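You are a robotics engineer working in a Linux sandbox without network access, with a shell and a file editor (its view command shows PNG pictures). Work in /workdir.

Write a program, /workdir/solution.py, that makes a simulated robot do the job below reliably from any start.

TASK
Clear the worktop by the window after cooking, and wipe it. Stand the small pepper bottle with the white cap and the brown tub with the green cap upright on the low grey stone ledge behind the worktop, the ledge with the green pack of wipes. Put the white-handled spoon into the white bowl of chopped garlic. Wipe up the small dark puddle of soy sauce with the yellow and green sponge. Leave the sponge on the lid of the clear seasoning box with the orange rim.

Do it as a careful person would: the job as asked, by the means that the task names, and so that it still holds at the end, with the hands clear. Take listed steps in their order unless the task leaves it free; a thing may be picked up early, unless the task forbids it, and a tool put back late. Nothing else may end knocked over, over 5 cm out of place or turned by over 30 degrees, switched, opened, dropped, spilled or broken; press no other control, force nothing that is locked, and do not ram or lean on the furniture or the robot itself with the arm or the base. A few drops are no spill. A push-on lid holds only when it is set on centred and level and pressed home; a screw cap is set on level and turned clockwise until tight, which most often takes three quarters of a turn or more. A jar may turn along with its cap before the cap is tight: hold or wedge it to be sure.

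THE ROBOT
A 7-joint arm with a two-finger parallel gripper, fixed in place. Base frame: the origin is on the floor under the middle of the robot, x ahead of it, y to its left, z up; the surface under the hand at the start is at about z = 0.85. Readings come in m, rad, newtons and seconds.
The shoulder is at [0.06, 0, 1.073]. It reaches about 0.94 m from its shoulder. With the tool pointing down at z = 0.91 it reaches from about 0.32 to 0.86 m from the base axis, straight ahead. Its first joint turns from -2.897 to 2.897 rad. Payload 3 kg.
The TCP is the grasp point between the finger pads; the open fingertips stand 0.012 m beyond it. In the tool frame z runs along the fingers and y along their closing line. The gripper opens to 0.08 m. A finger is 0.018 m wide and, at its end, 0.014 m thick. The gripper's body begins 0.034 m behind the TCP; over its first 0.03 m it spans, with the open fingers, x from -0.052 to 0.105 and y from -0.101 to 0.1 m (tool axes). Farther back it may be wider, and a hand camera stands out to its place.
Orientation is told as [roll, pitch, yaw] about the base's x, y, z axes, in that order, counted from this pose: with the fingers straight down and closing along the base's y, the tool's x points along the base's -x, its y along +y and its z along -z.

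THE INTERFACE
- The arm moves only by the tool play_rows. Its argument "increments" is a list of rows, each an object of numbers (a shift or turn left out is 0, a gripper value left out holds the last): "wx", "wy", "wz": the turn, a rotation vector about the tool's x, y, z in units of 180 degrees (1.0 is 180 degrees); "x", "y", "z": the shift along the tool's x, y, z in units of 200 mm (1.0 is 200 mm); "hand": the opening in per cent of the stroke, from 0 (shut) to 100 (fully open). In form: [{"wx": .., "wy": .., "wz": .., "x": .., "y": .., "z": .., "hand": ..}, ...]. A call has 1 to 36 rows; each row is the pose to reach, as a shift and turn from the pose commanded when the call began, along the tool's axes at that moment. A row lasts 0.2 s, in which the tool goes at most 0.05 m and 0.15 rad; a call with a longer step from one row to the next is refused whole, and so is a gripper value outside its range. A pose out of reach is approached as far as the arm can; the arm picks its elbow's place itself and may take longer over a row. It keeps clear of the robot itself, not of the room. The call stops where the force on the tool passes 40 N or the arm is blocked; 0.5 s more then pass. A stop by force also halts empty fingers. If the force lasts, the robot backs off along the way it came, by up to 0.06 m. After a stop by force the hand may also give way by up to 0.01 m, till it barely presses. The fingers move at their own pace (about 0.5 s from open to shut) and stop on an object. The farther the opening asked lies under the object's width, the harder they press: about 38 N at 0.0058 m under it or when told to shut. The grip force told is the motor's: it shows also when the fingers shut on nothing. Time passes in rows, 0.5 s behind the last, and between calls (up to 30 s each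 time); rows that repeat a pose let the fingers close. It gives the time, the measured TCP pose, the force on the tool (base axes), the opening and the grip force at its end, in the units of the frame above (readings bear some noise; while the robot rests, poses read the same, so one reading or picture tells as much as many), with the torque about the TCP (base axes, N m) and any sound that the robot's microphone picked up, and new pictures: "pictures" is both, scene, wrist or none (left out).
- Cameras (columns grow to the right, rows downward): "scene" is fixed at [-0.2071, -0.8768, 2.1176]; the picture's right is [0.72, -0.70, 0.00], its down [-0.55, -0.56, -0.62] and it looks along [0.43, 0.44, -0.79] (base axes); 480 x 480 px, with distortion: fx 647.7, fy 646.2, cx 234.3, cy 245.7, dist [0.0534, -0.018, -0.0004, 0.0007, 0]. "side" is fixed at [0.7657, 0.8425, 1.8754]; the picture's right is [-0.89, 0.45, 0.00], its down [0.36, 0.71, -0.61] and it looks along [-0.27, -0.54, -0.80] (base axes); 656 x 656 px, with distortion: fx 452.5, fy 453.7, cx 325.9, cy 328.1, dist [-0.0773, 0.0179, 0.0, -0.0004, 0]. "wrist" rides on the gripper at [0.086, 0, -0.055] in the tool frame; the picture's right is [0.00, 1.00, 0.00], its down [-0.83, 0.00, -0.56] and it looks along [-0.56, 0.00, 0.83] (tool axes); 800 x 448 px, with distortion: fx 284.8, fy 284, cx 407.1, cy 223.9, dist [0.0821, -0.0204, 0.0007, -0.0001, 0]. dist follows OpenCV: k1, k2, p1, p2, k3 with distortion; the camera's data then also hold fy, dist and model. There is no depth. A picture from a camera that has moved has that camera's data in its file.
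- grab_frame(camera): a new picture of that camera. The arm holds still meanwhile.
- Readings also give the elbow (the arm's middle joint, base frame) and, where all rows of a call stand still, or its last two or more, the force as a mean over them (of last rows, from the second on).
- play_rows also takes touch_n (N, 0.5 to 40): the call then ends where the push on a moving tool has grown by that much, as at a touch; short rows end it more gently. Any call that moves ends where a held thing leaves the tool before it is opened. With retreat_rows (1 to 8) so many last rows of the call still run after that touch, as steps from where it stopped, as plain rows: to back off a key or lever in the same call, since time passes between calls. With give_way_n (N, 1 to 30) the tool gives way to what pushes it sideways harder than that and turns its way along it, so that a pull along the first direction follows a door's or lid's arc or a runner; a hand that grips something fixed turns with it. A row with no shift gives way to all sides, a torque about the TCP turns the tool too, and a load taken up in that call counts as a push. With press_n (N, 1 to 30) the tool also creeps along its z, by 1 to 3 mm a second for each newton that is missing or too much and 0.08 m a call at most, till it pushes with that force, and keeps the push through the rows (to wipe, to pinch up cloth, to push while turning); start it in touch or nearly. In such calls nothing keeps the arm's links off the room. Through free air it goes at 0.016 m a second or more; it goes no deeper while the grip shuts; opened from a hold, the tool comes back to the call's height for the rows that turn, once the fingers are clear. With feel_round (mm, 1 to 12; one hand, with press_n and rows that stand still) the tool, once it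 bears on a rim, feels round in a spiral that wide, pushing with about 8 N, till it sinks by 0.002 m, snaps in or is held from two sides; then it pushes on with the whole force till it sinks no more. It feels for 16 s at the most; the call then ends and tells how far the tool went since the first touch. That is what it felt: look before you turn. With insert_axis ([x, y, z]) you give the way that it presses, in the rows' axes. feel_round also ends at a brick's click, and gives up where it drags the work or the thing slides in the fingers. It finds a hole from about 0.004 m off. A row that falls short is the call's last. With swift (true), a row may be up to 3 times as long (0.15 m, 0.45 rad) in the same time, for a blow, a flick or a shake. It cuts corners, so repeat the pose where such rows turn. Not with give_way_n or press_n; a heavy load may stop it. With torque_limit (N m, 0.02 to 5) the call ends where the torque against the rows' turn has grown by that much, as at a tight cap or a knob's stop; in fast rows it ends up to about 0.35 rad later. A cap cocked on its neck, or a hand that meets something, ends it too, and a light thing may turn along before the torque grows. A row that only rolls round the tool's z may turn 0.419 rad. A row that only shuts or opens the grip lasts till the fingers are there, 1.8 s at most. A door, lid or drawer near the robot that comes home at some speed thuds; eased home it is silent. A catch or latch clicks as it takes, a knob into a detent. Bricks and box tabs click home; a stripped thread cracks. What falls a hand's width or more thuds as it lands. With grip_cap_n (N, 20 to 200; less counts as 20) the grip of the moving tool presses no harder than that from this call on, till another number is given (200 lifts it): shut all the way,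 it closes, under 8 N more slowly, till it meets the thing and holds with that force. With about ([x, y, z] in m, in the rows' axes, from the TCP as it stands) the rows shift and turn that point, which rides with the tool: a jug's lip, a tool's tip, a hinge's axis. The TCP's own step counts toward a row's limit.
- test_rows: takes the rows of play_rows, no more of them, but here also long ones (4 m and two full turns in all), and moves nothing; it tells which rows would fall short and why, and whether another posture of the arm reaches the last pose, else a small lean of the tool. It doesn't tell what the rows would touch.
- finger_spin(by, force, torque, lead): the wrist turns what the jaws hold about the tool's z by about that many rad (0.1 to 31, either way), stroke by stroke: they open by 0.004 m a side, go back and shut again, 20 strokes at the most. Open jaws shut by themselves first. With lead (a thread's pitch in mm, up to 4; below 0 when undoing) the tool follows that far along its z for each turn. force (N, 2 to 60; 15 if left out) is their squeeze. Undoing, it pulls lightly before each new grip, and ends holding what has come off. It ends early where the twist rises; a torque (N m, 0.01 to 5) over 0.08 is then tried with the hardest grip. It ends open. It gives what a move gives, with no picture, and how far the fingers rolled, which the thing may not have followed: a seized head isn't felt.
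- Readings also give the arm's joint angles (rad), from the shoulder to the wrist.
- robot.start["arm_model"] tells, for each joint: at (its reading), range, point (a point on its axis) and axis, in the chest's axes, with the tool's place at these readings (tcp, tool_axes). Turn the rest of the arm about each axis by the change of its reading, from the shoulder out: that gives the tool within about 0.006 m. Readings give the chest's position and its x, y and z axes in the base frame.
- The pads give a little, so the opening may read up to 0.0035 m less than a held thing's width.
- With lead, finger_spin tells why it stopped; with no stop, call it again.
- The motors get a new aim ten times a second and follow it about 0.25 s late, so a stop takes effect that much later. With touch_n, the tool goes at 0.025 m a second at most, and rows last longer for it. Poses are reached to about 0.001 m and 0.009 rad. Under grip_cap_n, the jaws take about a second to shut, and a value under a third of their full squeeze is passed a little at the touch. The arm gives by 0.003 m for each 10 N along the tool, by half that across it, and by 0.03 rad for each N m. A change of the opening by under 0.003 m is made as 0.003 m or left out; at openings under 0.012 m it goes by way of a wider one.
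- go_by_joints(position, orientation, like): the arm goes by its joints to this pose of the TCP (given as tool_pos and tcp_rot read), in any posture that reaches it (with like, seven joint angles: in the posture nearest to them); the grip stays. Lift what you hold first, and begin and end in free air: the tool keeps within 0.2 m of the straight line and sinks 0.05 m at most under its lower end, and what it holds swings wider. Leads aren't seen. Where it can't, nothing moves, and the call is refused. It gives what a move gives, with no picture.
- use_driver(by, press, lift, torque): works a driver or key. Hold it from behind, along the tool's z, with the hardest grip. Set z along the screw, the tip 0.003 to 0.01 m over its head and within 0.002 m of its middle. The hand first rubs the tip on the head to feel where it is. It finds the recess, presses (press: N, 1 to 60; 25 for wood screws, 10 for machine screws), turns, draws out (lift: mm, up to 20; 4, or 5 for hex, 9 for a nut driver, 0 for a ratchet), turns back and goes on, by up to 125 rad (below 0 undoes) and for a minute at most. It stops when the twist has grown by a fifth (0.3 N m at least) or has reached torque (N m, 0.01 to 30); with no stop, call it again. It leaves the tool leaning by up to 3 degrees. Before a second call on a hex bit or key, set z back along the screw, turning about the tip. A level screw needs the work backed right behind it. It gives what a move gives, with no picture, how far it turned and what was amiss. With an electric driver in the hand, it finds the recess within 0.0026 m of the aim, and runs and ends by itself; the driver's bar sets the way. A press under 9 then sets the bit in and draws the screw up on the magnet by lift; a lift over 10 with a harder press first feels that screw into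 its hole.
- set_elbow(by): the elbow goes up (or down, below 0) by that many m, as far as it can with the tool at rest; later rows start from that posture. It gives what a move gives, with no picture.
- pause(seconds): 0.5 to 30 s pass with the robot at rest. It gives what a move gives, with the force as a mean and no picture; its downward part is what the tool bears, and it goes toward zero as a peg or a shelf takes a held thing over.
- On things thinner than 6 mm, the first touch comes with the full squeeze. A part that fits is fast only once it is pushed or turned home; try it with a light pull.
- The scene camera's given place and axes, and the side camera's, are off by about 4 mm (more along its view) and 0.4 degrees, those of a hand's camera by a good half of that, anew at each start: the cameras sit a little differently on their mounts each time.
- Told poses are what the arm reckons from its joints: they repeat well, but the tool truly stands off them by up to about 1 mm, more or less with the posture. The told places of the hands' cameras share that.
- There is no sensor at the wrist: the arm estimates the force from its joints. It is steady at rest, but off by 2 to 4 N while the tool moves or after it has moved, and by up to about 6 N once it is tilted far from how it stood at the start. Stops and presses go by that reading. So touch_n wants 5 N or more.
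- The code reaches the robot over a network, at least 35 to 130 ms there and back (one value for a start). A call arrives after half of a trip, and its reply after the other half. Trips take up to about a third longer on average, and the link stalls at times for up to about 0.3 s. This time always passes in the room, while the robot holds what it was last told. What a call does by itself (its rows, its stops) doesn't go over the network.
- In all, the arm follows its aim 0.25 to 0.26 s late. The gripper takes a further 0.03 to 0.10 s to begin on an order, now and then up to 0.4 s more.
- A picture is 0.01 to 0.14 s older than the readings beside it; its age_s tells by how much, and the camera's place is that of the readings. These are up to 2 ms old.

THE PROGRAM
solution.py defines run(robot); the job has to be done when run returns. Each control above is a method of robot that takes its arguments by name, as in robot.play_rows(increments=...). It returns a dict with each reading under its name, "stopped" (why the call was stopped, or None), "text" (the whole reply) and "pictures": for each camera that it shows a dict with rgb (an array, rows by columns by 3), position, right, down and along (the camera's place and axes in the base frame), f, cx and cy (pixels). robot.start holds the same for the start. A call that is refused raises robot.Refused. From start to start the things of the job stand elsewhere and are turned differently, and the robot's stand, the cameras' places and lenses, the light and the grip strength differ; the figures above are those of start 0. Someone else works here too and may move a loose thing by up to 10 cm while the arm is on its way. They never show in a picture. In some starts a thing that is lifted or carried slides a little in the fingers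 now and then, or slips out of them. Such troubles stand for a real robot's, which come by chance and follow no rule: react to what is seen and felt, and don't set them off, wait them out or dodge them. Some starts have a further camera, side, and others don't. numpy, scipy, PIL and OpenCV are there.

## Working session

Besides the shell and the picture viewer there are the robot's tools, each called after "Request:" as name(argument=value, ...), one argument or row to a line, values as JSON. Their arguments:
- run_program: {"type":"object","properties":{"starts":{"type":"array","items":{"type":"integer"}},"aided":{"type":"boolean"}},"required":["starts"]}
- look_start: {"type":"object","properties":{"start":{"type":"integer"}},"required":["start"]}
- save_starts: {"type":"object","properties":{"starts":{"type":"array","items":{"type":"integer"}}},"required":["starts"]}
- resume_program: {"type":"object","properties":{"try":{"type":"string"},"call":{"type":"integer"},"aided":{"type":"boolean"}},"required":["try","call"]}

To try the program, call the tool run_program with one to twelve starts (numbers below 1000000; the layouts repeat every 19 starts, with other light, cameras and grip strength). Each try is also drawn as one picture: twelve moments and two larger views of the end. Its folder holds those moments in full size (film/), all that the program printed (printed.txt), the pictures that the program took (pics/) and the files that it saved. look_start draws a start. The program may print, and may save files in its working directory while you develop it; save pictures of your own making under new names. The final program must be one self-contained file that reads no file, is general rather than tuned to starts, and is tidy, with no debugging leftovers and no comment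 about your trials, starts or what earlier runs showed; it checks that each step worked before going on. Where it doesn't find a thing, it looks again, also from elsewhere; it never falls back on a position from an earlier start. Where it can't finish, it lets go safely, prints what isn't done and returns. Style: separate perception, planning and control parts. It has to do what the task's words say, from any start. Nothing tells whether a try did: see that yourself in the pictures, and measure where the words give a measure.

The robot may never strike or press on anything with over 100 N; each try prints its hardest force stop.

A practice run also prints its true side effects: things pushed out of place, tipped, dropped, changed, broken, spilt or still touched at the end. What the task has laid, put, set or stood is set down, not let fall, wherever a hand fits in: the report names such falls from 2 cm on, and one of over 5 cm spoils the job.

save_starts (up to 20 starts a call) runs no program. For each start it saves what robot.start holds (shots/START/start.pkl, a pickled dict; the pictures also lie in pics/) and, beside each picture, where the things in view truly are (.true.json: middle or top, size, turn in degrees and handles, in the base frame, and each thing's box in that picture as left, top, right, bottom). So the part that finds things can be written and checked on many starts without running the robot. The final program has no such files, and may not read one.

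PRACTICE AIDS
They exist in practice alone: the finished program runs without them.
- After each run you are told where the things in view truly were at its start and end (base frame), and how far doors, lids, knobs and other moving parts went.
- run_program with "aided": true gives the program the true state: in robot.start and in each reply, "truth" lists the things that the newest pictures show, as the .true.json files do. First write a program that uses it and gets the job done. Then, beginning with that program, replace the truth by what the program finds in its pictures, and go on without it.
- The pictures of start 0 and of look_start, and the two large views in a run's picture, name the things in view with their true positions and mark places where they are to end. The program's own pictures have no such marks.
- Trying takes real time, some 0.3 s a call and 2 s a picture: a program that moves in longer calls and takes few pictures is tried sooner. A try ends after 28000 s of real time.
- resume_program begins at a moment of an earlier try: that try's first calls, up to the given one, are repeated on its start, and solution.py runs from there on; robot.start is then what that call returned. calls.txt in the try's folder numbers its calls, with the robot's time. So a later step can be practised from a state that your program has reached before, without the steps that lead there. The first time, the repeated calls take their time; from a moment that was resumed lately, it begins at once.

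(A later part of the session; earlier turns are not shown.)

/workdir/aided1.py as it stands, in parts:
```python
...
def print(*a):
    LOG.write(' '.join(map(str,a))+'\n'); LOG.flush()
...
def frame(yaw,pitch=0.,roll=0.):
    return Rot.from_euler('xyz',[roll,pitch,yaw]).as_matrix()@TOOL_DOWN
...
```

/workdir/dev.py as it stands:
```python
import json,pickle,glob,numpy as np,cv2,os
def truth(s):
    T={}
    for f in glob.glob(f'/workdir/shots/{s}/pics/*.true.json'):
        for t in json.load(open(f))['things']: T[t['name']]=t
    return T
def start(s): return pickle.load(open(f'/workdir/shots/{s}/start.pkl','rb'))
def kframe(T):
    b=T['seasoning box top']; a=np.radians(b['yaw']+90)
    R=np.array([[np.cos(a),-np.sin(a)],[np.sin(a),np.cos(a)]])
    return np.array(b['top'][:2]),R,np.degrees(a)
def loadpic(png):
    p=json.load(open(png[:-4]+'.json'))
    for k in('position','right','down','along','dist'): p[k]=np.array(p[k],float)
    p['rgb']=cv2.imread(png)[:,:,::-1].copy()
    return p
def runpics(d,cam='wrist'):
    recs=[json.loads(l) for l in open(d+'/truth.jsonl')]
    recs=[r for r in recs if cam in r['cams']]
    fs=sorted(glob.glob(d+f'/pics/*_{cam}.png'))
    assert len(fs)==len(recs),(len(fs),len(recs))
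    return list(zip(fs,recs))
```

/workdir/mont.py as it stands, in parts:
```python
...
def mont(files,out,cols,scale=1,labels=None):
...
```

View /workdir/v/a.png

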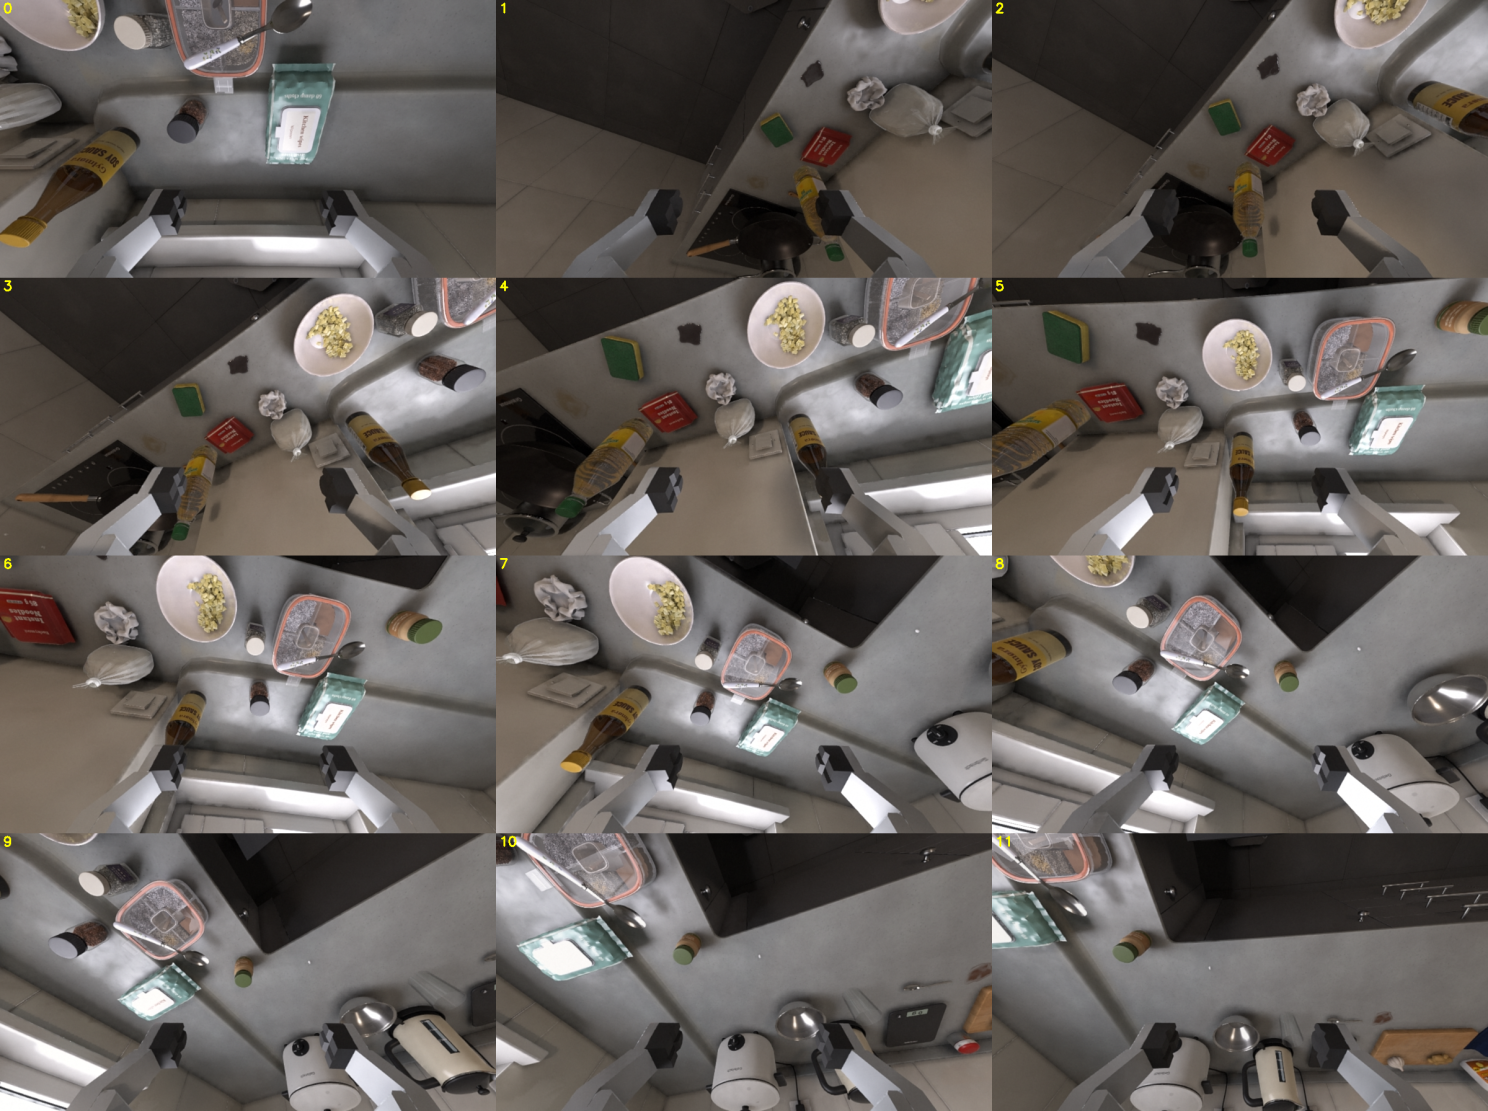

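View /workdir/v/b.png

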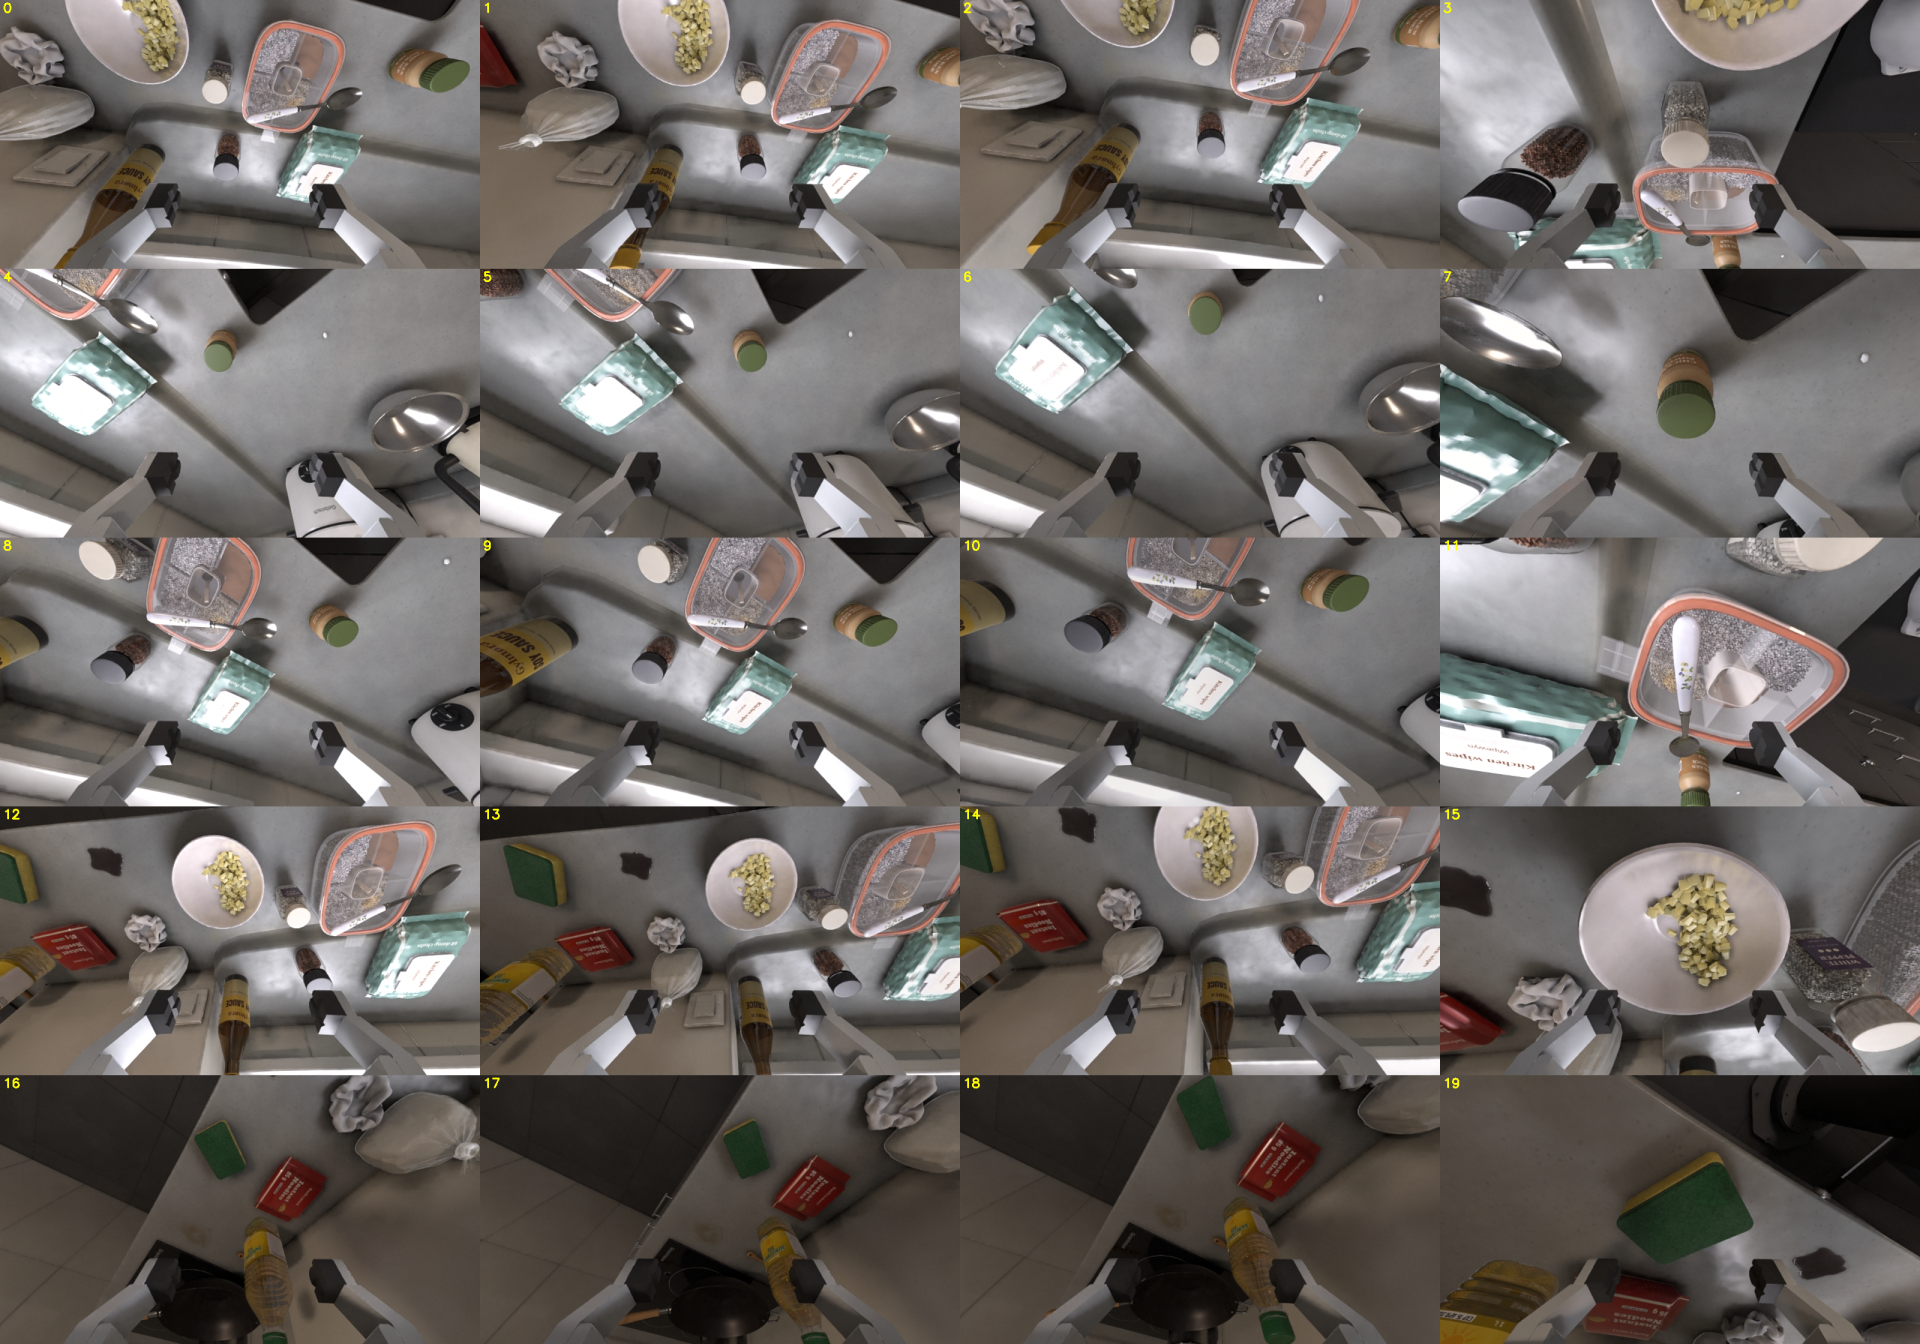

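```bash
cd /workdir && mkdir -p parts && cat > parts/p0_head.py <<'EOF'
"""Clear the worktop by the window and wipe it.

The file has three parts. Perception finds things in pictures by their shape, size and colour and
measures the clutter round them by stereo. Planning chooses grasps, places and strokes that keep the
hand clear. Control moves the arm, and checks every step by grip, force and a new picture.
Lengths are in metres and angles in radians, in the robot's base frame.
"""
from dataclasses import dataclass, replace

import cv2
import numpy as np
from scipy import ndimage, optimize
from scipy.spatial import cKDTree
from scipy.spatial.transform import Rotation

WORKTOP = 0.85
UP = np.array([0.0, 0.0, 1.0])


def heading(yaw):
    return np.array([np.cos(yaw), np.sin(yaw)])


def bearing(xy):
    return float(np.arctan2(xy[1], xy[0]))


def wrap(angle, period=2 * np.pi):
    return (angle + period / 2) % period - period / 2


def turned(points, yaw):
    c, s = np.cos(yaw), np.sin(yaw)
    return np.asarray(points) @ np.array([[c, s], [-s, c]])


def at_height(xy, z):
    xy = np.asarray(xy, float)[..., :2]
    return np.concatenate([xy, np.broadcast_to(z, xy.shape[:-1])[..., None]], -1)


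def ramp(value, zero, one):
    """Goes from 0 to 1 as the value goes from zero to one."""
    return np.clip((value - zero) / (one - zero), 0.0, 1.0)


def tool_axes(yaw, pitch=0.0, roll=0.0):
    return Rotation.from_euler("xyz", [roll, pitch, yaw]).as_matrix() @ np.diag([-1.0, 1.0, -1.0])

EOF
cat > parts/p1_view.py <<'EOF'

# ======================================================================================== perception

class View:
    """A picture freed of distortion and colour cast, as log brightness, redness and blueness."""

    def __init__(self, picture):
        self.position = np.array(picture["position"], float)
        self.axes = np.array([picture["right"], picture["down"], picture["along"]], float)
        self.lens = np.array([[picture["f"], 0, picture["cx"]],
                              [0, picture.get("fy", picture["f"]), picture["cy"]], [0, 0, 1.0]])
        rgb = np.asarray(picture["rgb"], np.float32)
        self.size = rgb.shape[1::-1]
        distortion = np.array(picture.get("dist", np.zeros(5)), float)
        maps = cv2.initUndistortRectifyMap(self.lens, distortion, None, self.lens, self.size, cv2.CV_32FC1)
        self.seen = cv2.remap(np.ones(rgb.shape[:2], np.uint8), *maps, cv2.INTER_NEAREST)
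        r, g, b = cv2.split(np.log(np.maximum(cv2.remap(rgb, *maps, cv2.INTER_CUBIC,
                                                        borderMode=cv2.BORDER_REPLICATE), 0) + 12))
        colour = cv2.merge([(r + g + b) / 3, r - g, b - g])
        sample = colour[::4, ::4][self.seen[::4, ::4] > 0]
        self.colour = colour - np.median(sample[sample[:, 0] >= np.median(sample[:, 0])], axis=0)

    def project(self, points):
        pixels = (np.asarray(points) - self.position) @ (self.lens @ self.axes).T
        return pixels[..., :2] / np.maximum(pixels[..., 2:], 1e-3)

    def hide(self, points):
        """Takes what lies behind the hull of these points out of the picture."""
        hull = cv2.convexHull(np.clip(self.project(points), -4000, 4000).astype(np.int32))
        cv2.fillConvexPoly(self.seen, hull, 0)

    def sample(self, points):
        """The colour at points given as rows by columns by 3, and whether each is in sight."""
        pixels = self.project(points).astype(np.float32)
        return (cv2.remap(self.colour, pixels, None, cv2.INTER_LINEAR, borderMode=cv2.BORDER_REPLICATE),
                cv2.remap(self.seen, pixels, None, cv2.INTER_NEAREST))

    def warp(self, grid, z):
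        """The level plane at height z seen from above, and the weight of each of its cells."""
        plane = np.column_stack([[grid.cell, 0, 0], [0, grid.cell, 0], at_height(grid.corner, z) - self.position])
        homography = self.lens @ self.axes @ plane
        colour = cv2.warpPerspective(self.colour, homography, grid.size, borderMode=cv2.BORDER_REPLICATE,
                                     flags=cv2.INTER_LINEAR | cv2.WARP_INVERSE_MAP)
        seen = cv2.warpPerspective(self.seen, homography, grid.size, flags=cv2.INTER_NEAREST | cv2.WARP_INVERSE_MAP)
        columns, rows = np.ogrid[:grid.size[0], :grid.size[1]]
        depth = (homography[2, 0] * columns + homography[2, 1] * rows + homography[2, 2]).T
        offset = (plane[0, 2] + grid.cell * columns) ** 2 + (plane[1, 2] + grid.cell * rows) ** 2
        steepness = plane[2, 2] ** 2 / (plane[2, 2] ** 2 + offset.T)
        weight = cv2.erode(seen, np.ones((5, 5), np.uint8)) * (depth > 0.02) * ramp(steepness, 0.15, 0.7)
        return colour, weight.astype(np.float32)


class Grid:
    """A square of cells on a level plane; columns go along x and rows along y."""

    def __init__(self, centre, reach, cell):
        half = int(reach / cell)
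        self.cell = cell
        self.size = (2 * half + 1, 2 * half + 1)
        self.corner = np.asarray(centre, float)[:2] - half * cell

    def place(self, row, column):
        return self.corner + self.cell * np.stack([column, row], -1)

    def index(self, xy):
        return np.moveaxis((np.asarray(xy) - self.corner)[..., ::-1] / self.cell, -1, 0)

EOF
cat > dv.py <<'EOF'
import glob,json,sys,time,os,numpy as np,cv2
from dev import *; from mont import mont
for f in sorted(glob.glob('/workdir/parts/p[0-4]*.py')): exec(compile(open(f).read(),f,'exec'))
R6=[f'runs/006_start{s}' for s in (1,2,3,4,6,7,8,9,10,11)]
R7=[f'runs/007_start{s}' for s in (12,13,14,15,16,17,18,19,21,22,26,29)]
def snum(d): return int(d.split('start')[-1])
def finger_hulls(pos,R,w):
    out=[]
    for s in (-1,1):
        pts=[(x,s*(w/2+y),z) for x in (-0.011,0.012) for y,z in ((-0.002,0.014),(0.017,0.014),(-0.002,-0.014),(0.0,-0.034),(0.036,-0.034))]
        out.append(pos+np.array(pts)@R.T)
    return out
def mkview(f,rec):
    v=View(loadpic(f)); r,p,y=rec['rot']
    for h in finger_hulls(np.array(rec['pos']),tool_axes(y,p,r),rec['w']): v.hide(h)
    v.rec=rec; v.file=f
    return v
def views(d,idx):
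    rp=runpics(d); return [mkview(*rp[i]) for i in idx]
def sweep(d): return views(d,range(1,12) if '007' in d else range(1,8))
def tr(rec): return {t['name']:t for t in rec['truth']}
def show(colour,w=None,gain=110):
    L,a,b=cv2.split(colour.astype(np.float32)); g=L-(a+b)/3
    im=np.clip(np.exp(cv2.merge([g+b,g,g+a]))*gain-12,0,255)
    if w is not None: im=im*np.where(w>0,1,0.3)[...,None]
    return im.astype(np.uint8)
EOF
python -c "
from dv import *
vs=views('runs/007_start12',[5,15,23])+views('runs/006_start1',[10,11,19,20,21,22])
ims=[]
for v in vs:
    im=show(v.colour); c,_=cv2.findContours(v.seen,cv2.RETR_LIST,cv2.CHAIN_APPROX_NONE); cv2.drawContours(im,c,-1,(0,0,255),1); ims.append(im)
mont(ims,'v/a.png',3,0.7)
"
```

```text
(no output)
```

View /workdir/v/a.png

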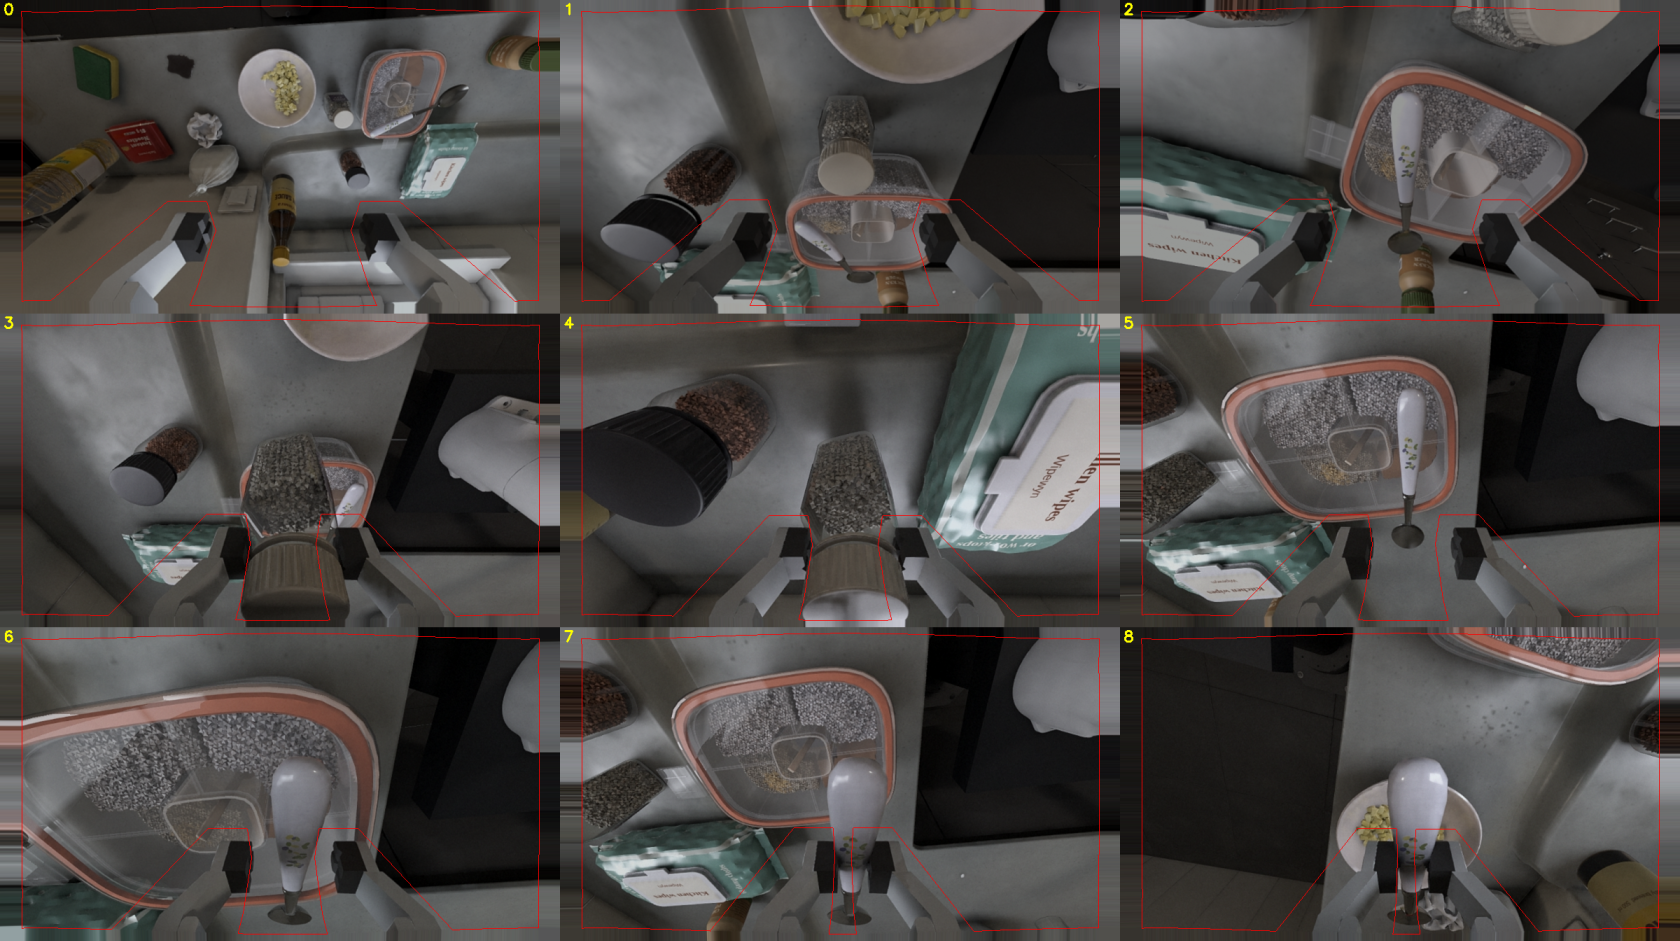

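```bash
cd /workdir && cat > t1.py <<'EOF'
from dv import *
S={}
def add(k,v,pts):
    c,s=v.sample(np.array(pts)[None]); 
    if s.mean()>0.95 and ((np.array(pts)[0]-v.position)@v.axes[2])>0.05:
        d=np.array(pts)[0]-v.position
        if -d[2]/np.linalg.norm(d)>0.6: S.setdefault(k,[]).append(np.median(c[0],0))
ring=lambda c,r,z:[[c[0]+r*np.cos(a),c[1]+r*np.sin(a),z] for a in np.linspace(0,6.28,16)]
for d in R6+R7:
    T=truth(snum(d)); o,R,a=kframe(T); K=lambda u,v,z:np.r_[o+R@[u,v],z]
    vs=sweep(d)+(views(d,range(12,32)) if '007' in d else [])
    for v in vs:
        add('pepper',v,ring(T['white pepper bottle']['centre'],0.01,0.959))
        add('tub',v,ring(T['chicken powder tub']['centre'],0.012,0.943))
        add('sponge',v,ring(T['sponge']['centre'],0.015,0.882))
        add('bowlrim',v,ring(T['white bowl']['centre'],0.07,0.912))
        add('bowlout',v,ring(T['white bowl']['centre'],0.09,0.918))
        add('garlic',v,ring(T['white bowl']['centre'],0.02,0.875))
        add('rim',v,[K(u,s*0.061,0.93) for u in np.linspace(-0.05,0.05,8) for s in(-1,1)])
        add('wipes',v,[K(u,0.141+s,0.945) for u in np.linspace(0.11,0.15,8) for s in(-0.02,0.02)])
        add('puddle',v,ring(K(-0.075,-0.459,0),0.01,0.85))
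        add('top',v,ring(K(-0.075,-0.459,0),0.055,0.85))
        add('spice',v,ring(K(0.168,-0.072,0),0.01,0.984))
for k,a in S.items():
    a=np.array(a); print(k,len(a)); print(np.round(np.percentile(a,[1,10,50,90,99],axis=0).T,2))
EOF
time python t1.py
```

```text
pepper 264
[[ 0.09  0.36  0.44  0.64  0.81]
 [-0.05 -0.01  0.02  0.04  0.05]
 [-0.06 -0.05 -0.03  0.01  0.06]]
tub 204
[[-0.51 -0.46 -0.36 -0.09  0.21]
 [-0.14 -0.13 -0.11 -0.07 -0.04]
 [-0.41 -0.39 -0.31 -0.16 -0.05]]
rim 185
[[-0.18 -0.08  0.03  0.19  0.26]
 [ 0.02  0.05  0.12  0.23  0.37]
 [-0.12 -0.06 -0.01  0.01  0.03]]
wipes 222
[[ 0.06  0.1   0.23  0.46  0.57]
 [-0.17 -0.14 -0.07 -0.04 -0.01]
 [-0.02 -0.02 -0.01  0.01  0.01]]
spice 201
[[-0.4  -0.23  0.11  0.3   0.44]
 [-0.04 -0.03 -0.01  0.    0.  ]
 [ 0.05  0.05  0.06  0.08  0.09]]
garlic 226
[[-0.06  0.03  0.15  0.4   0.52]
 [-0.01  0.02  0.06  0.08  0.09]
 [-0.38 -0.35 -0.3  -0.22 -0.09]]
bowlrim 149
[[ 0.09  0.14  0.25  0.4   0.47]
 [ 0.    0.03  0.05  0.07  0.08]
 [-0.06 -0.05 -0.03  0.01  0.04]]
puddle 183
[[-1.35 -1.27 -1.13 -0.78 -0.5 ]
 [ 0.    0.06  0.1   0.13  0.14]
 [-0.06 -0.04 -0.02  0.04  0.06]]
bowlout 127
[[-0.46 -0.36 -0.12  0.13  0.29]
 [-0.06 -0.03 -0.01  0.01  0.02]
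 [-0.03 -0.02 -0.    0.04  0.08]]
top 140
[[-0.26 -0.21 -0.09  0.17  0.41]
 [-0.06 -0.05 -0.    0.01  0.02]
 [-0.03 -0.02 -0.01  0.06  0.07]]
sponge 155
[[-1.02 -0.96 -0.8  -0.61 -0.45]
 [-0.53 -0.51 -0.39 -0.31 -0.29]
 [-0.34 -0.31 -0.29 -0.24 -0.22]]
real	0m9.838s
user	0m11.147s
sys	0m0.670s
```

```bash
cd /workdir && cat > t2.py <<'EOF'
from dv import *
ims=[]
def mean(vs,g,z):
    W=[v.warp(g,z) for v in vs]; w=sum(x[1] for x in W)
    return sum(x[0]*x[1][...,None] for x in W)/(w[...,None]+1e-6),w
for d in ['runs/007_start12','runs/007_start13','runs/007_start15','runs/007_start22']:
    T=truth(snum(d)); o,R,a=kframe(T); vs=sweep(d)
    for c,z,r,cell in [(o,0.93,0.125,0.000625),(o+R@[0.184,0.141],0.94,0.2,0.001),(T['white bowl']['centre'],0.918,0.1,0.0005),(T['sponge']['centre'],0.882,0.1,0.0005)]:
        m,w=mean(vs,Grid(c,r,cell),z); ims.append(show(m,w,150))
mont(ims,'v/a.png',4,1)
EOF
time python t2.py
```

```text
real	0m2.083s
user	0m2.465s
sys	0m0.224s
```

View /workdir/v/a.png

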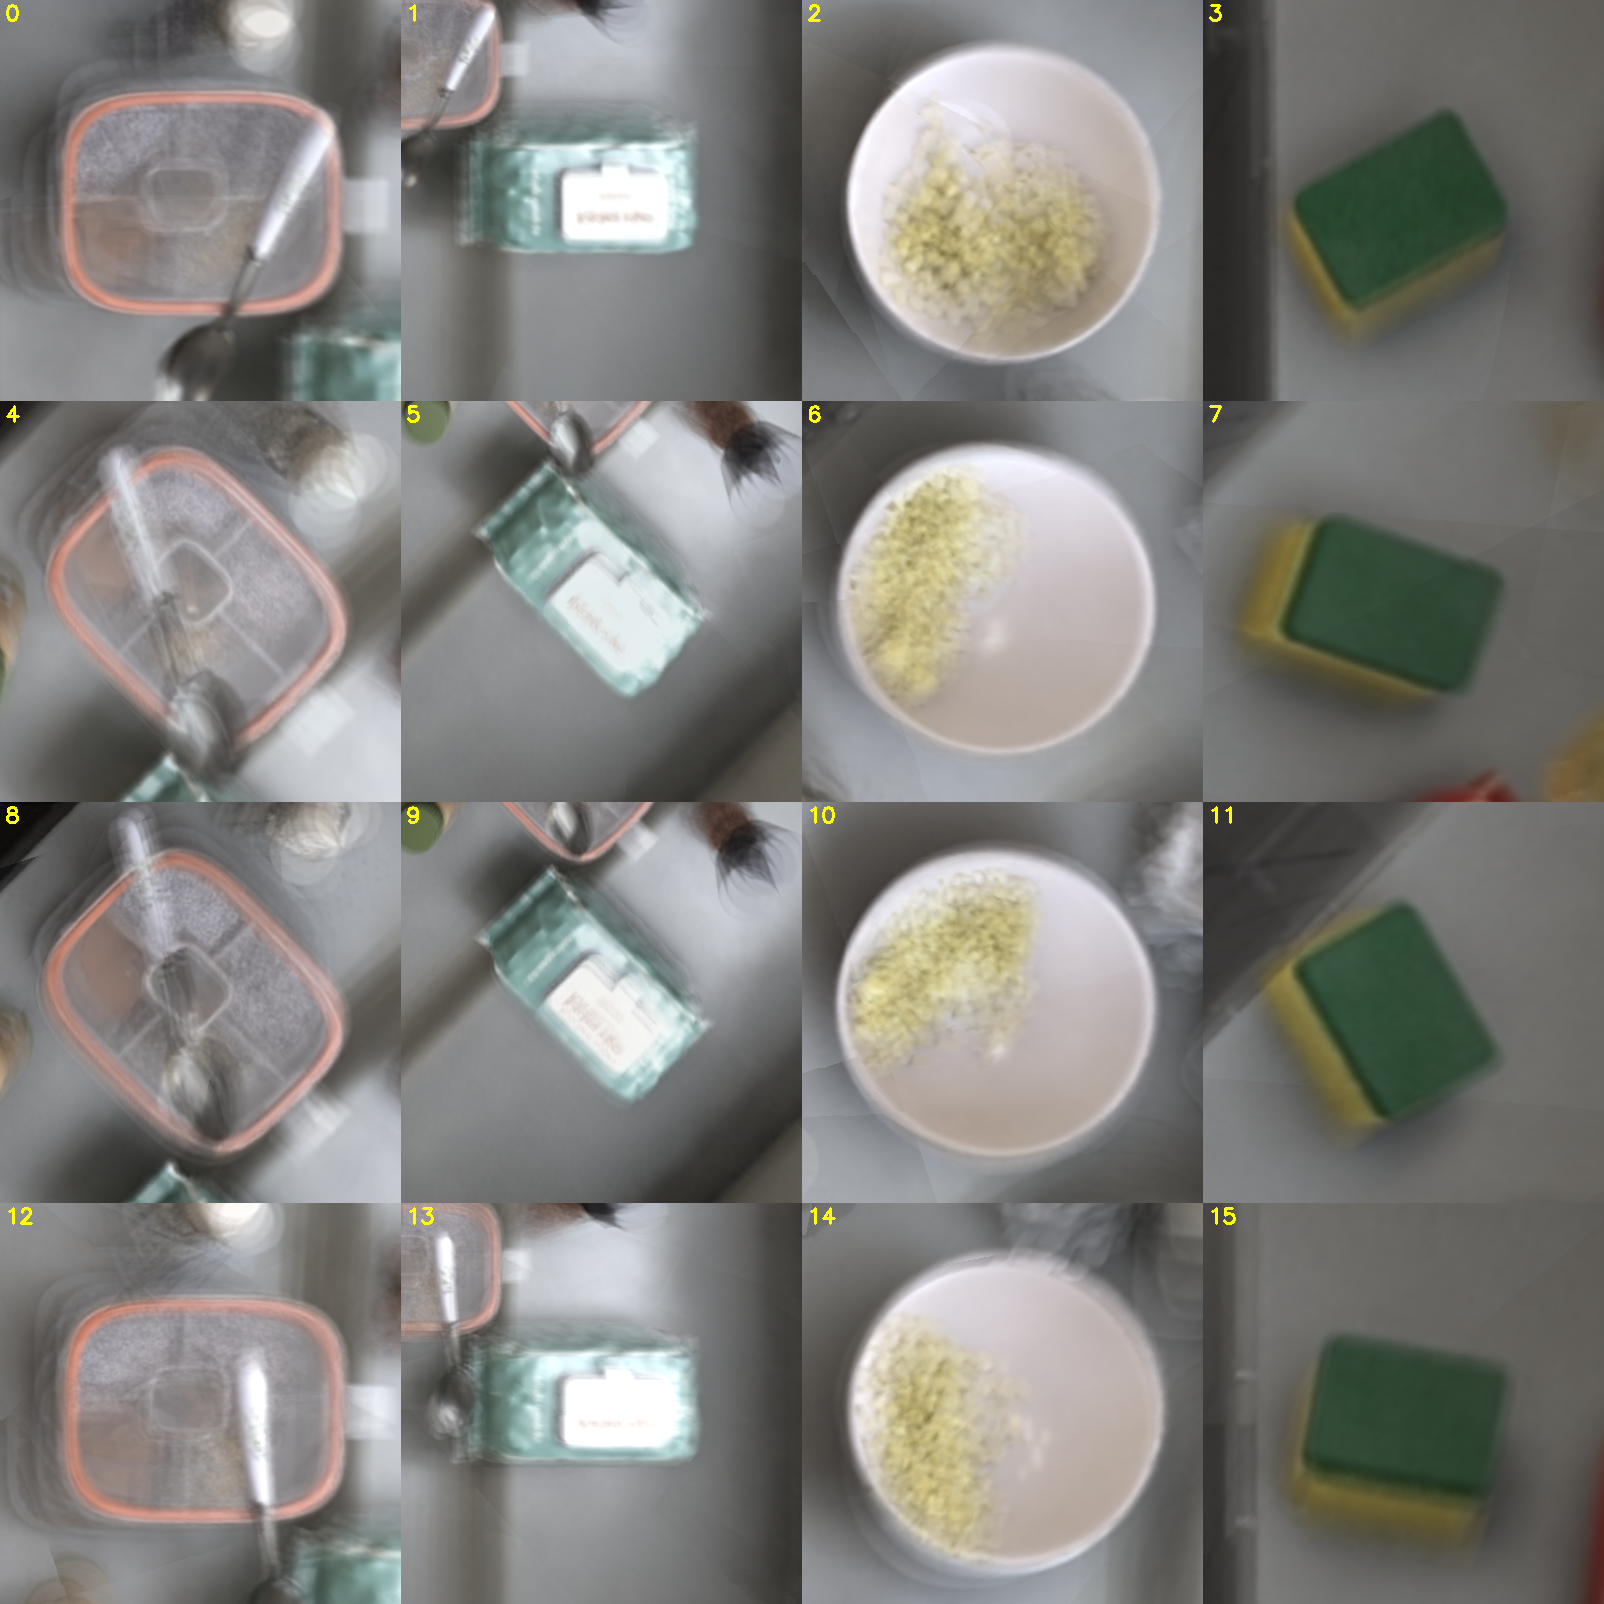

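```bash
cd /workdir && cat > t3.py <<'EOF'
from dv import *
ims=[]
for d in R7[:9]:
    vs=views(d,[20,21,22,23]); t=tr(vs[0].rec)['white-handled spoon']; print(d,t['centre'],t['yaw'],t['tilt'],t['foot_top_z'])
    y=np.radians(t['yaw']); p=np.radians(t['tilt']); ax=np.r_[heading(y)*np.cos(p),-np.sin(p)]; sd=np.r_[heading(y+np.pi/2),0]; n=np.cross(ax,sd)
    for dz in (-0.003,0.002,0.007):
        X=np.array(t['centre'])+dz*n+(np.arange(-240,240)*0.0005)[None,:,None]*ax+(np.arange(-60,60)*0.0005)[:,None,None]*sd
        S=[v.sample(X) for v in vs]; w=sum(s[1].astype(float) for s in S); m=sum(s[0]*s[1][...,None] for s in S)/(w[...,None]+1e-6)
        im=show(m,w,130); im[::20,::20]=(0,0,255); ims.append(im)
mont(ims,'v/a.png',3,1.15)
EOF
time python t3.py
```

```text
runs/007_start12 [0.413, 0.247, 0.934] 112.0 11 [0.906, 0.962]
runs/007_start13 [0.247, 0.422, 0.94] 71.0 0 [0.932, 0.947]
runs/007_start14 [0.205, 0.317, 0.94] -152.0 0 [0.932, 0.947]
runs/007_start15 [0.182, 0.33, 0.94] 75.0 0 [0.932, 0.947]
runs/007_start16 [0.468, 0.054, 0.94] -77.0 0 [0.932, 0.948]
runs/007_start17 [0.279, 0.39, 0.94] -144.0 0 [0.932, 0.947]
runs/007_start18 [0.436, 0.064, 0.94] -131.0 0 [0.932, 0.947]
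runs/007_start19 [0.448, 0.044, 0.934] 91.0 11 [0.907, 0.961]
runs/007_start21 [0.392, 0.109, 0.94] -124.0 0 [0.932, 0.947]
real	0m1.396s
user	0m1.644s
sys	0m0.111s
```

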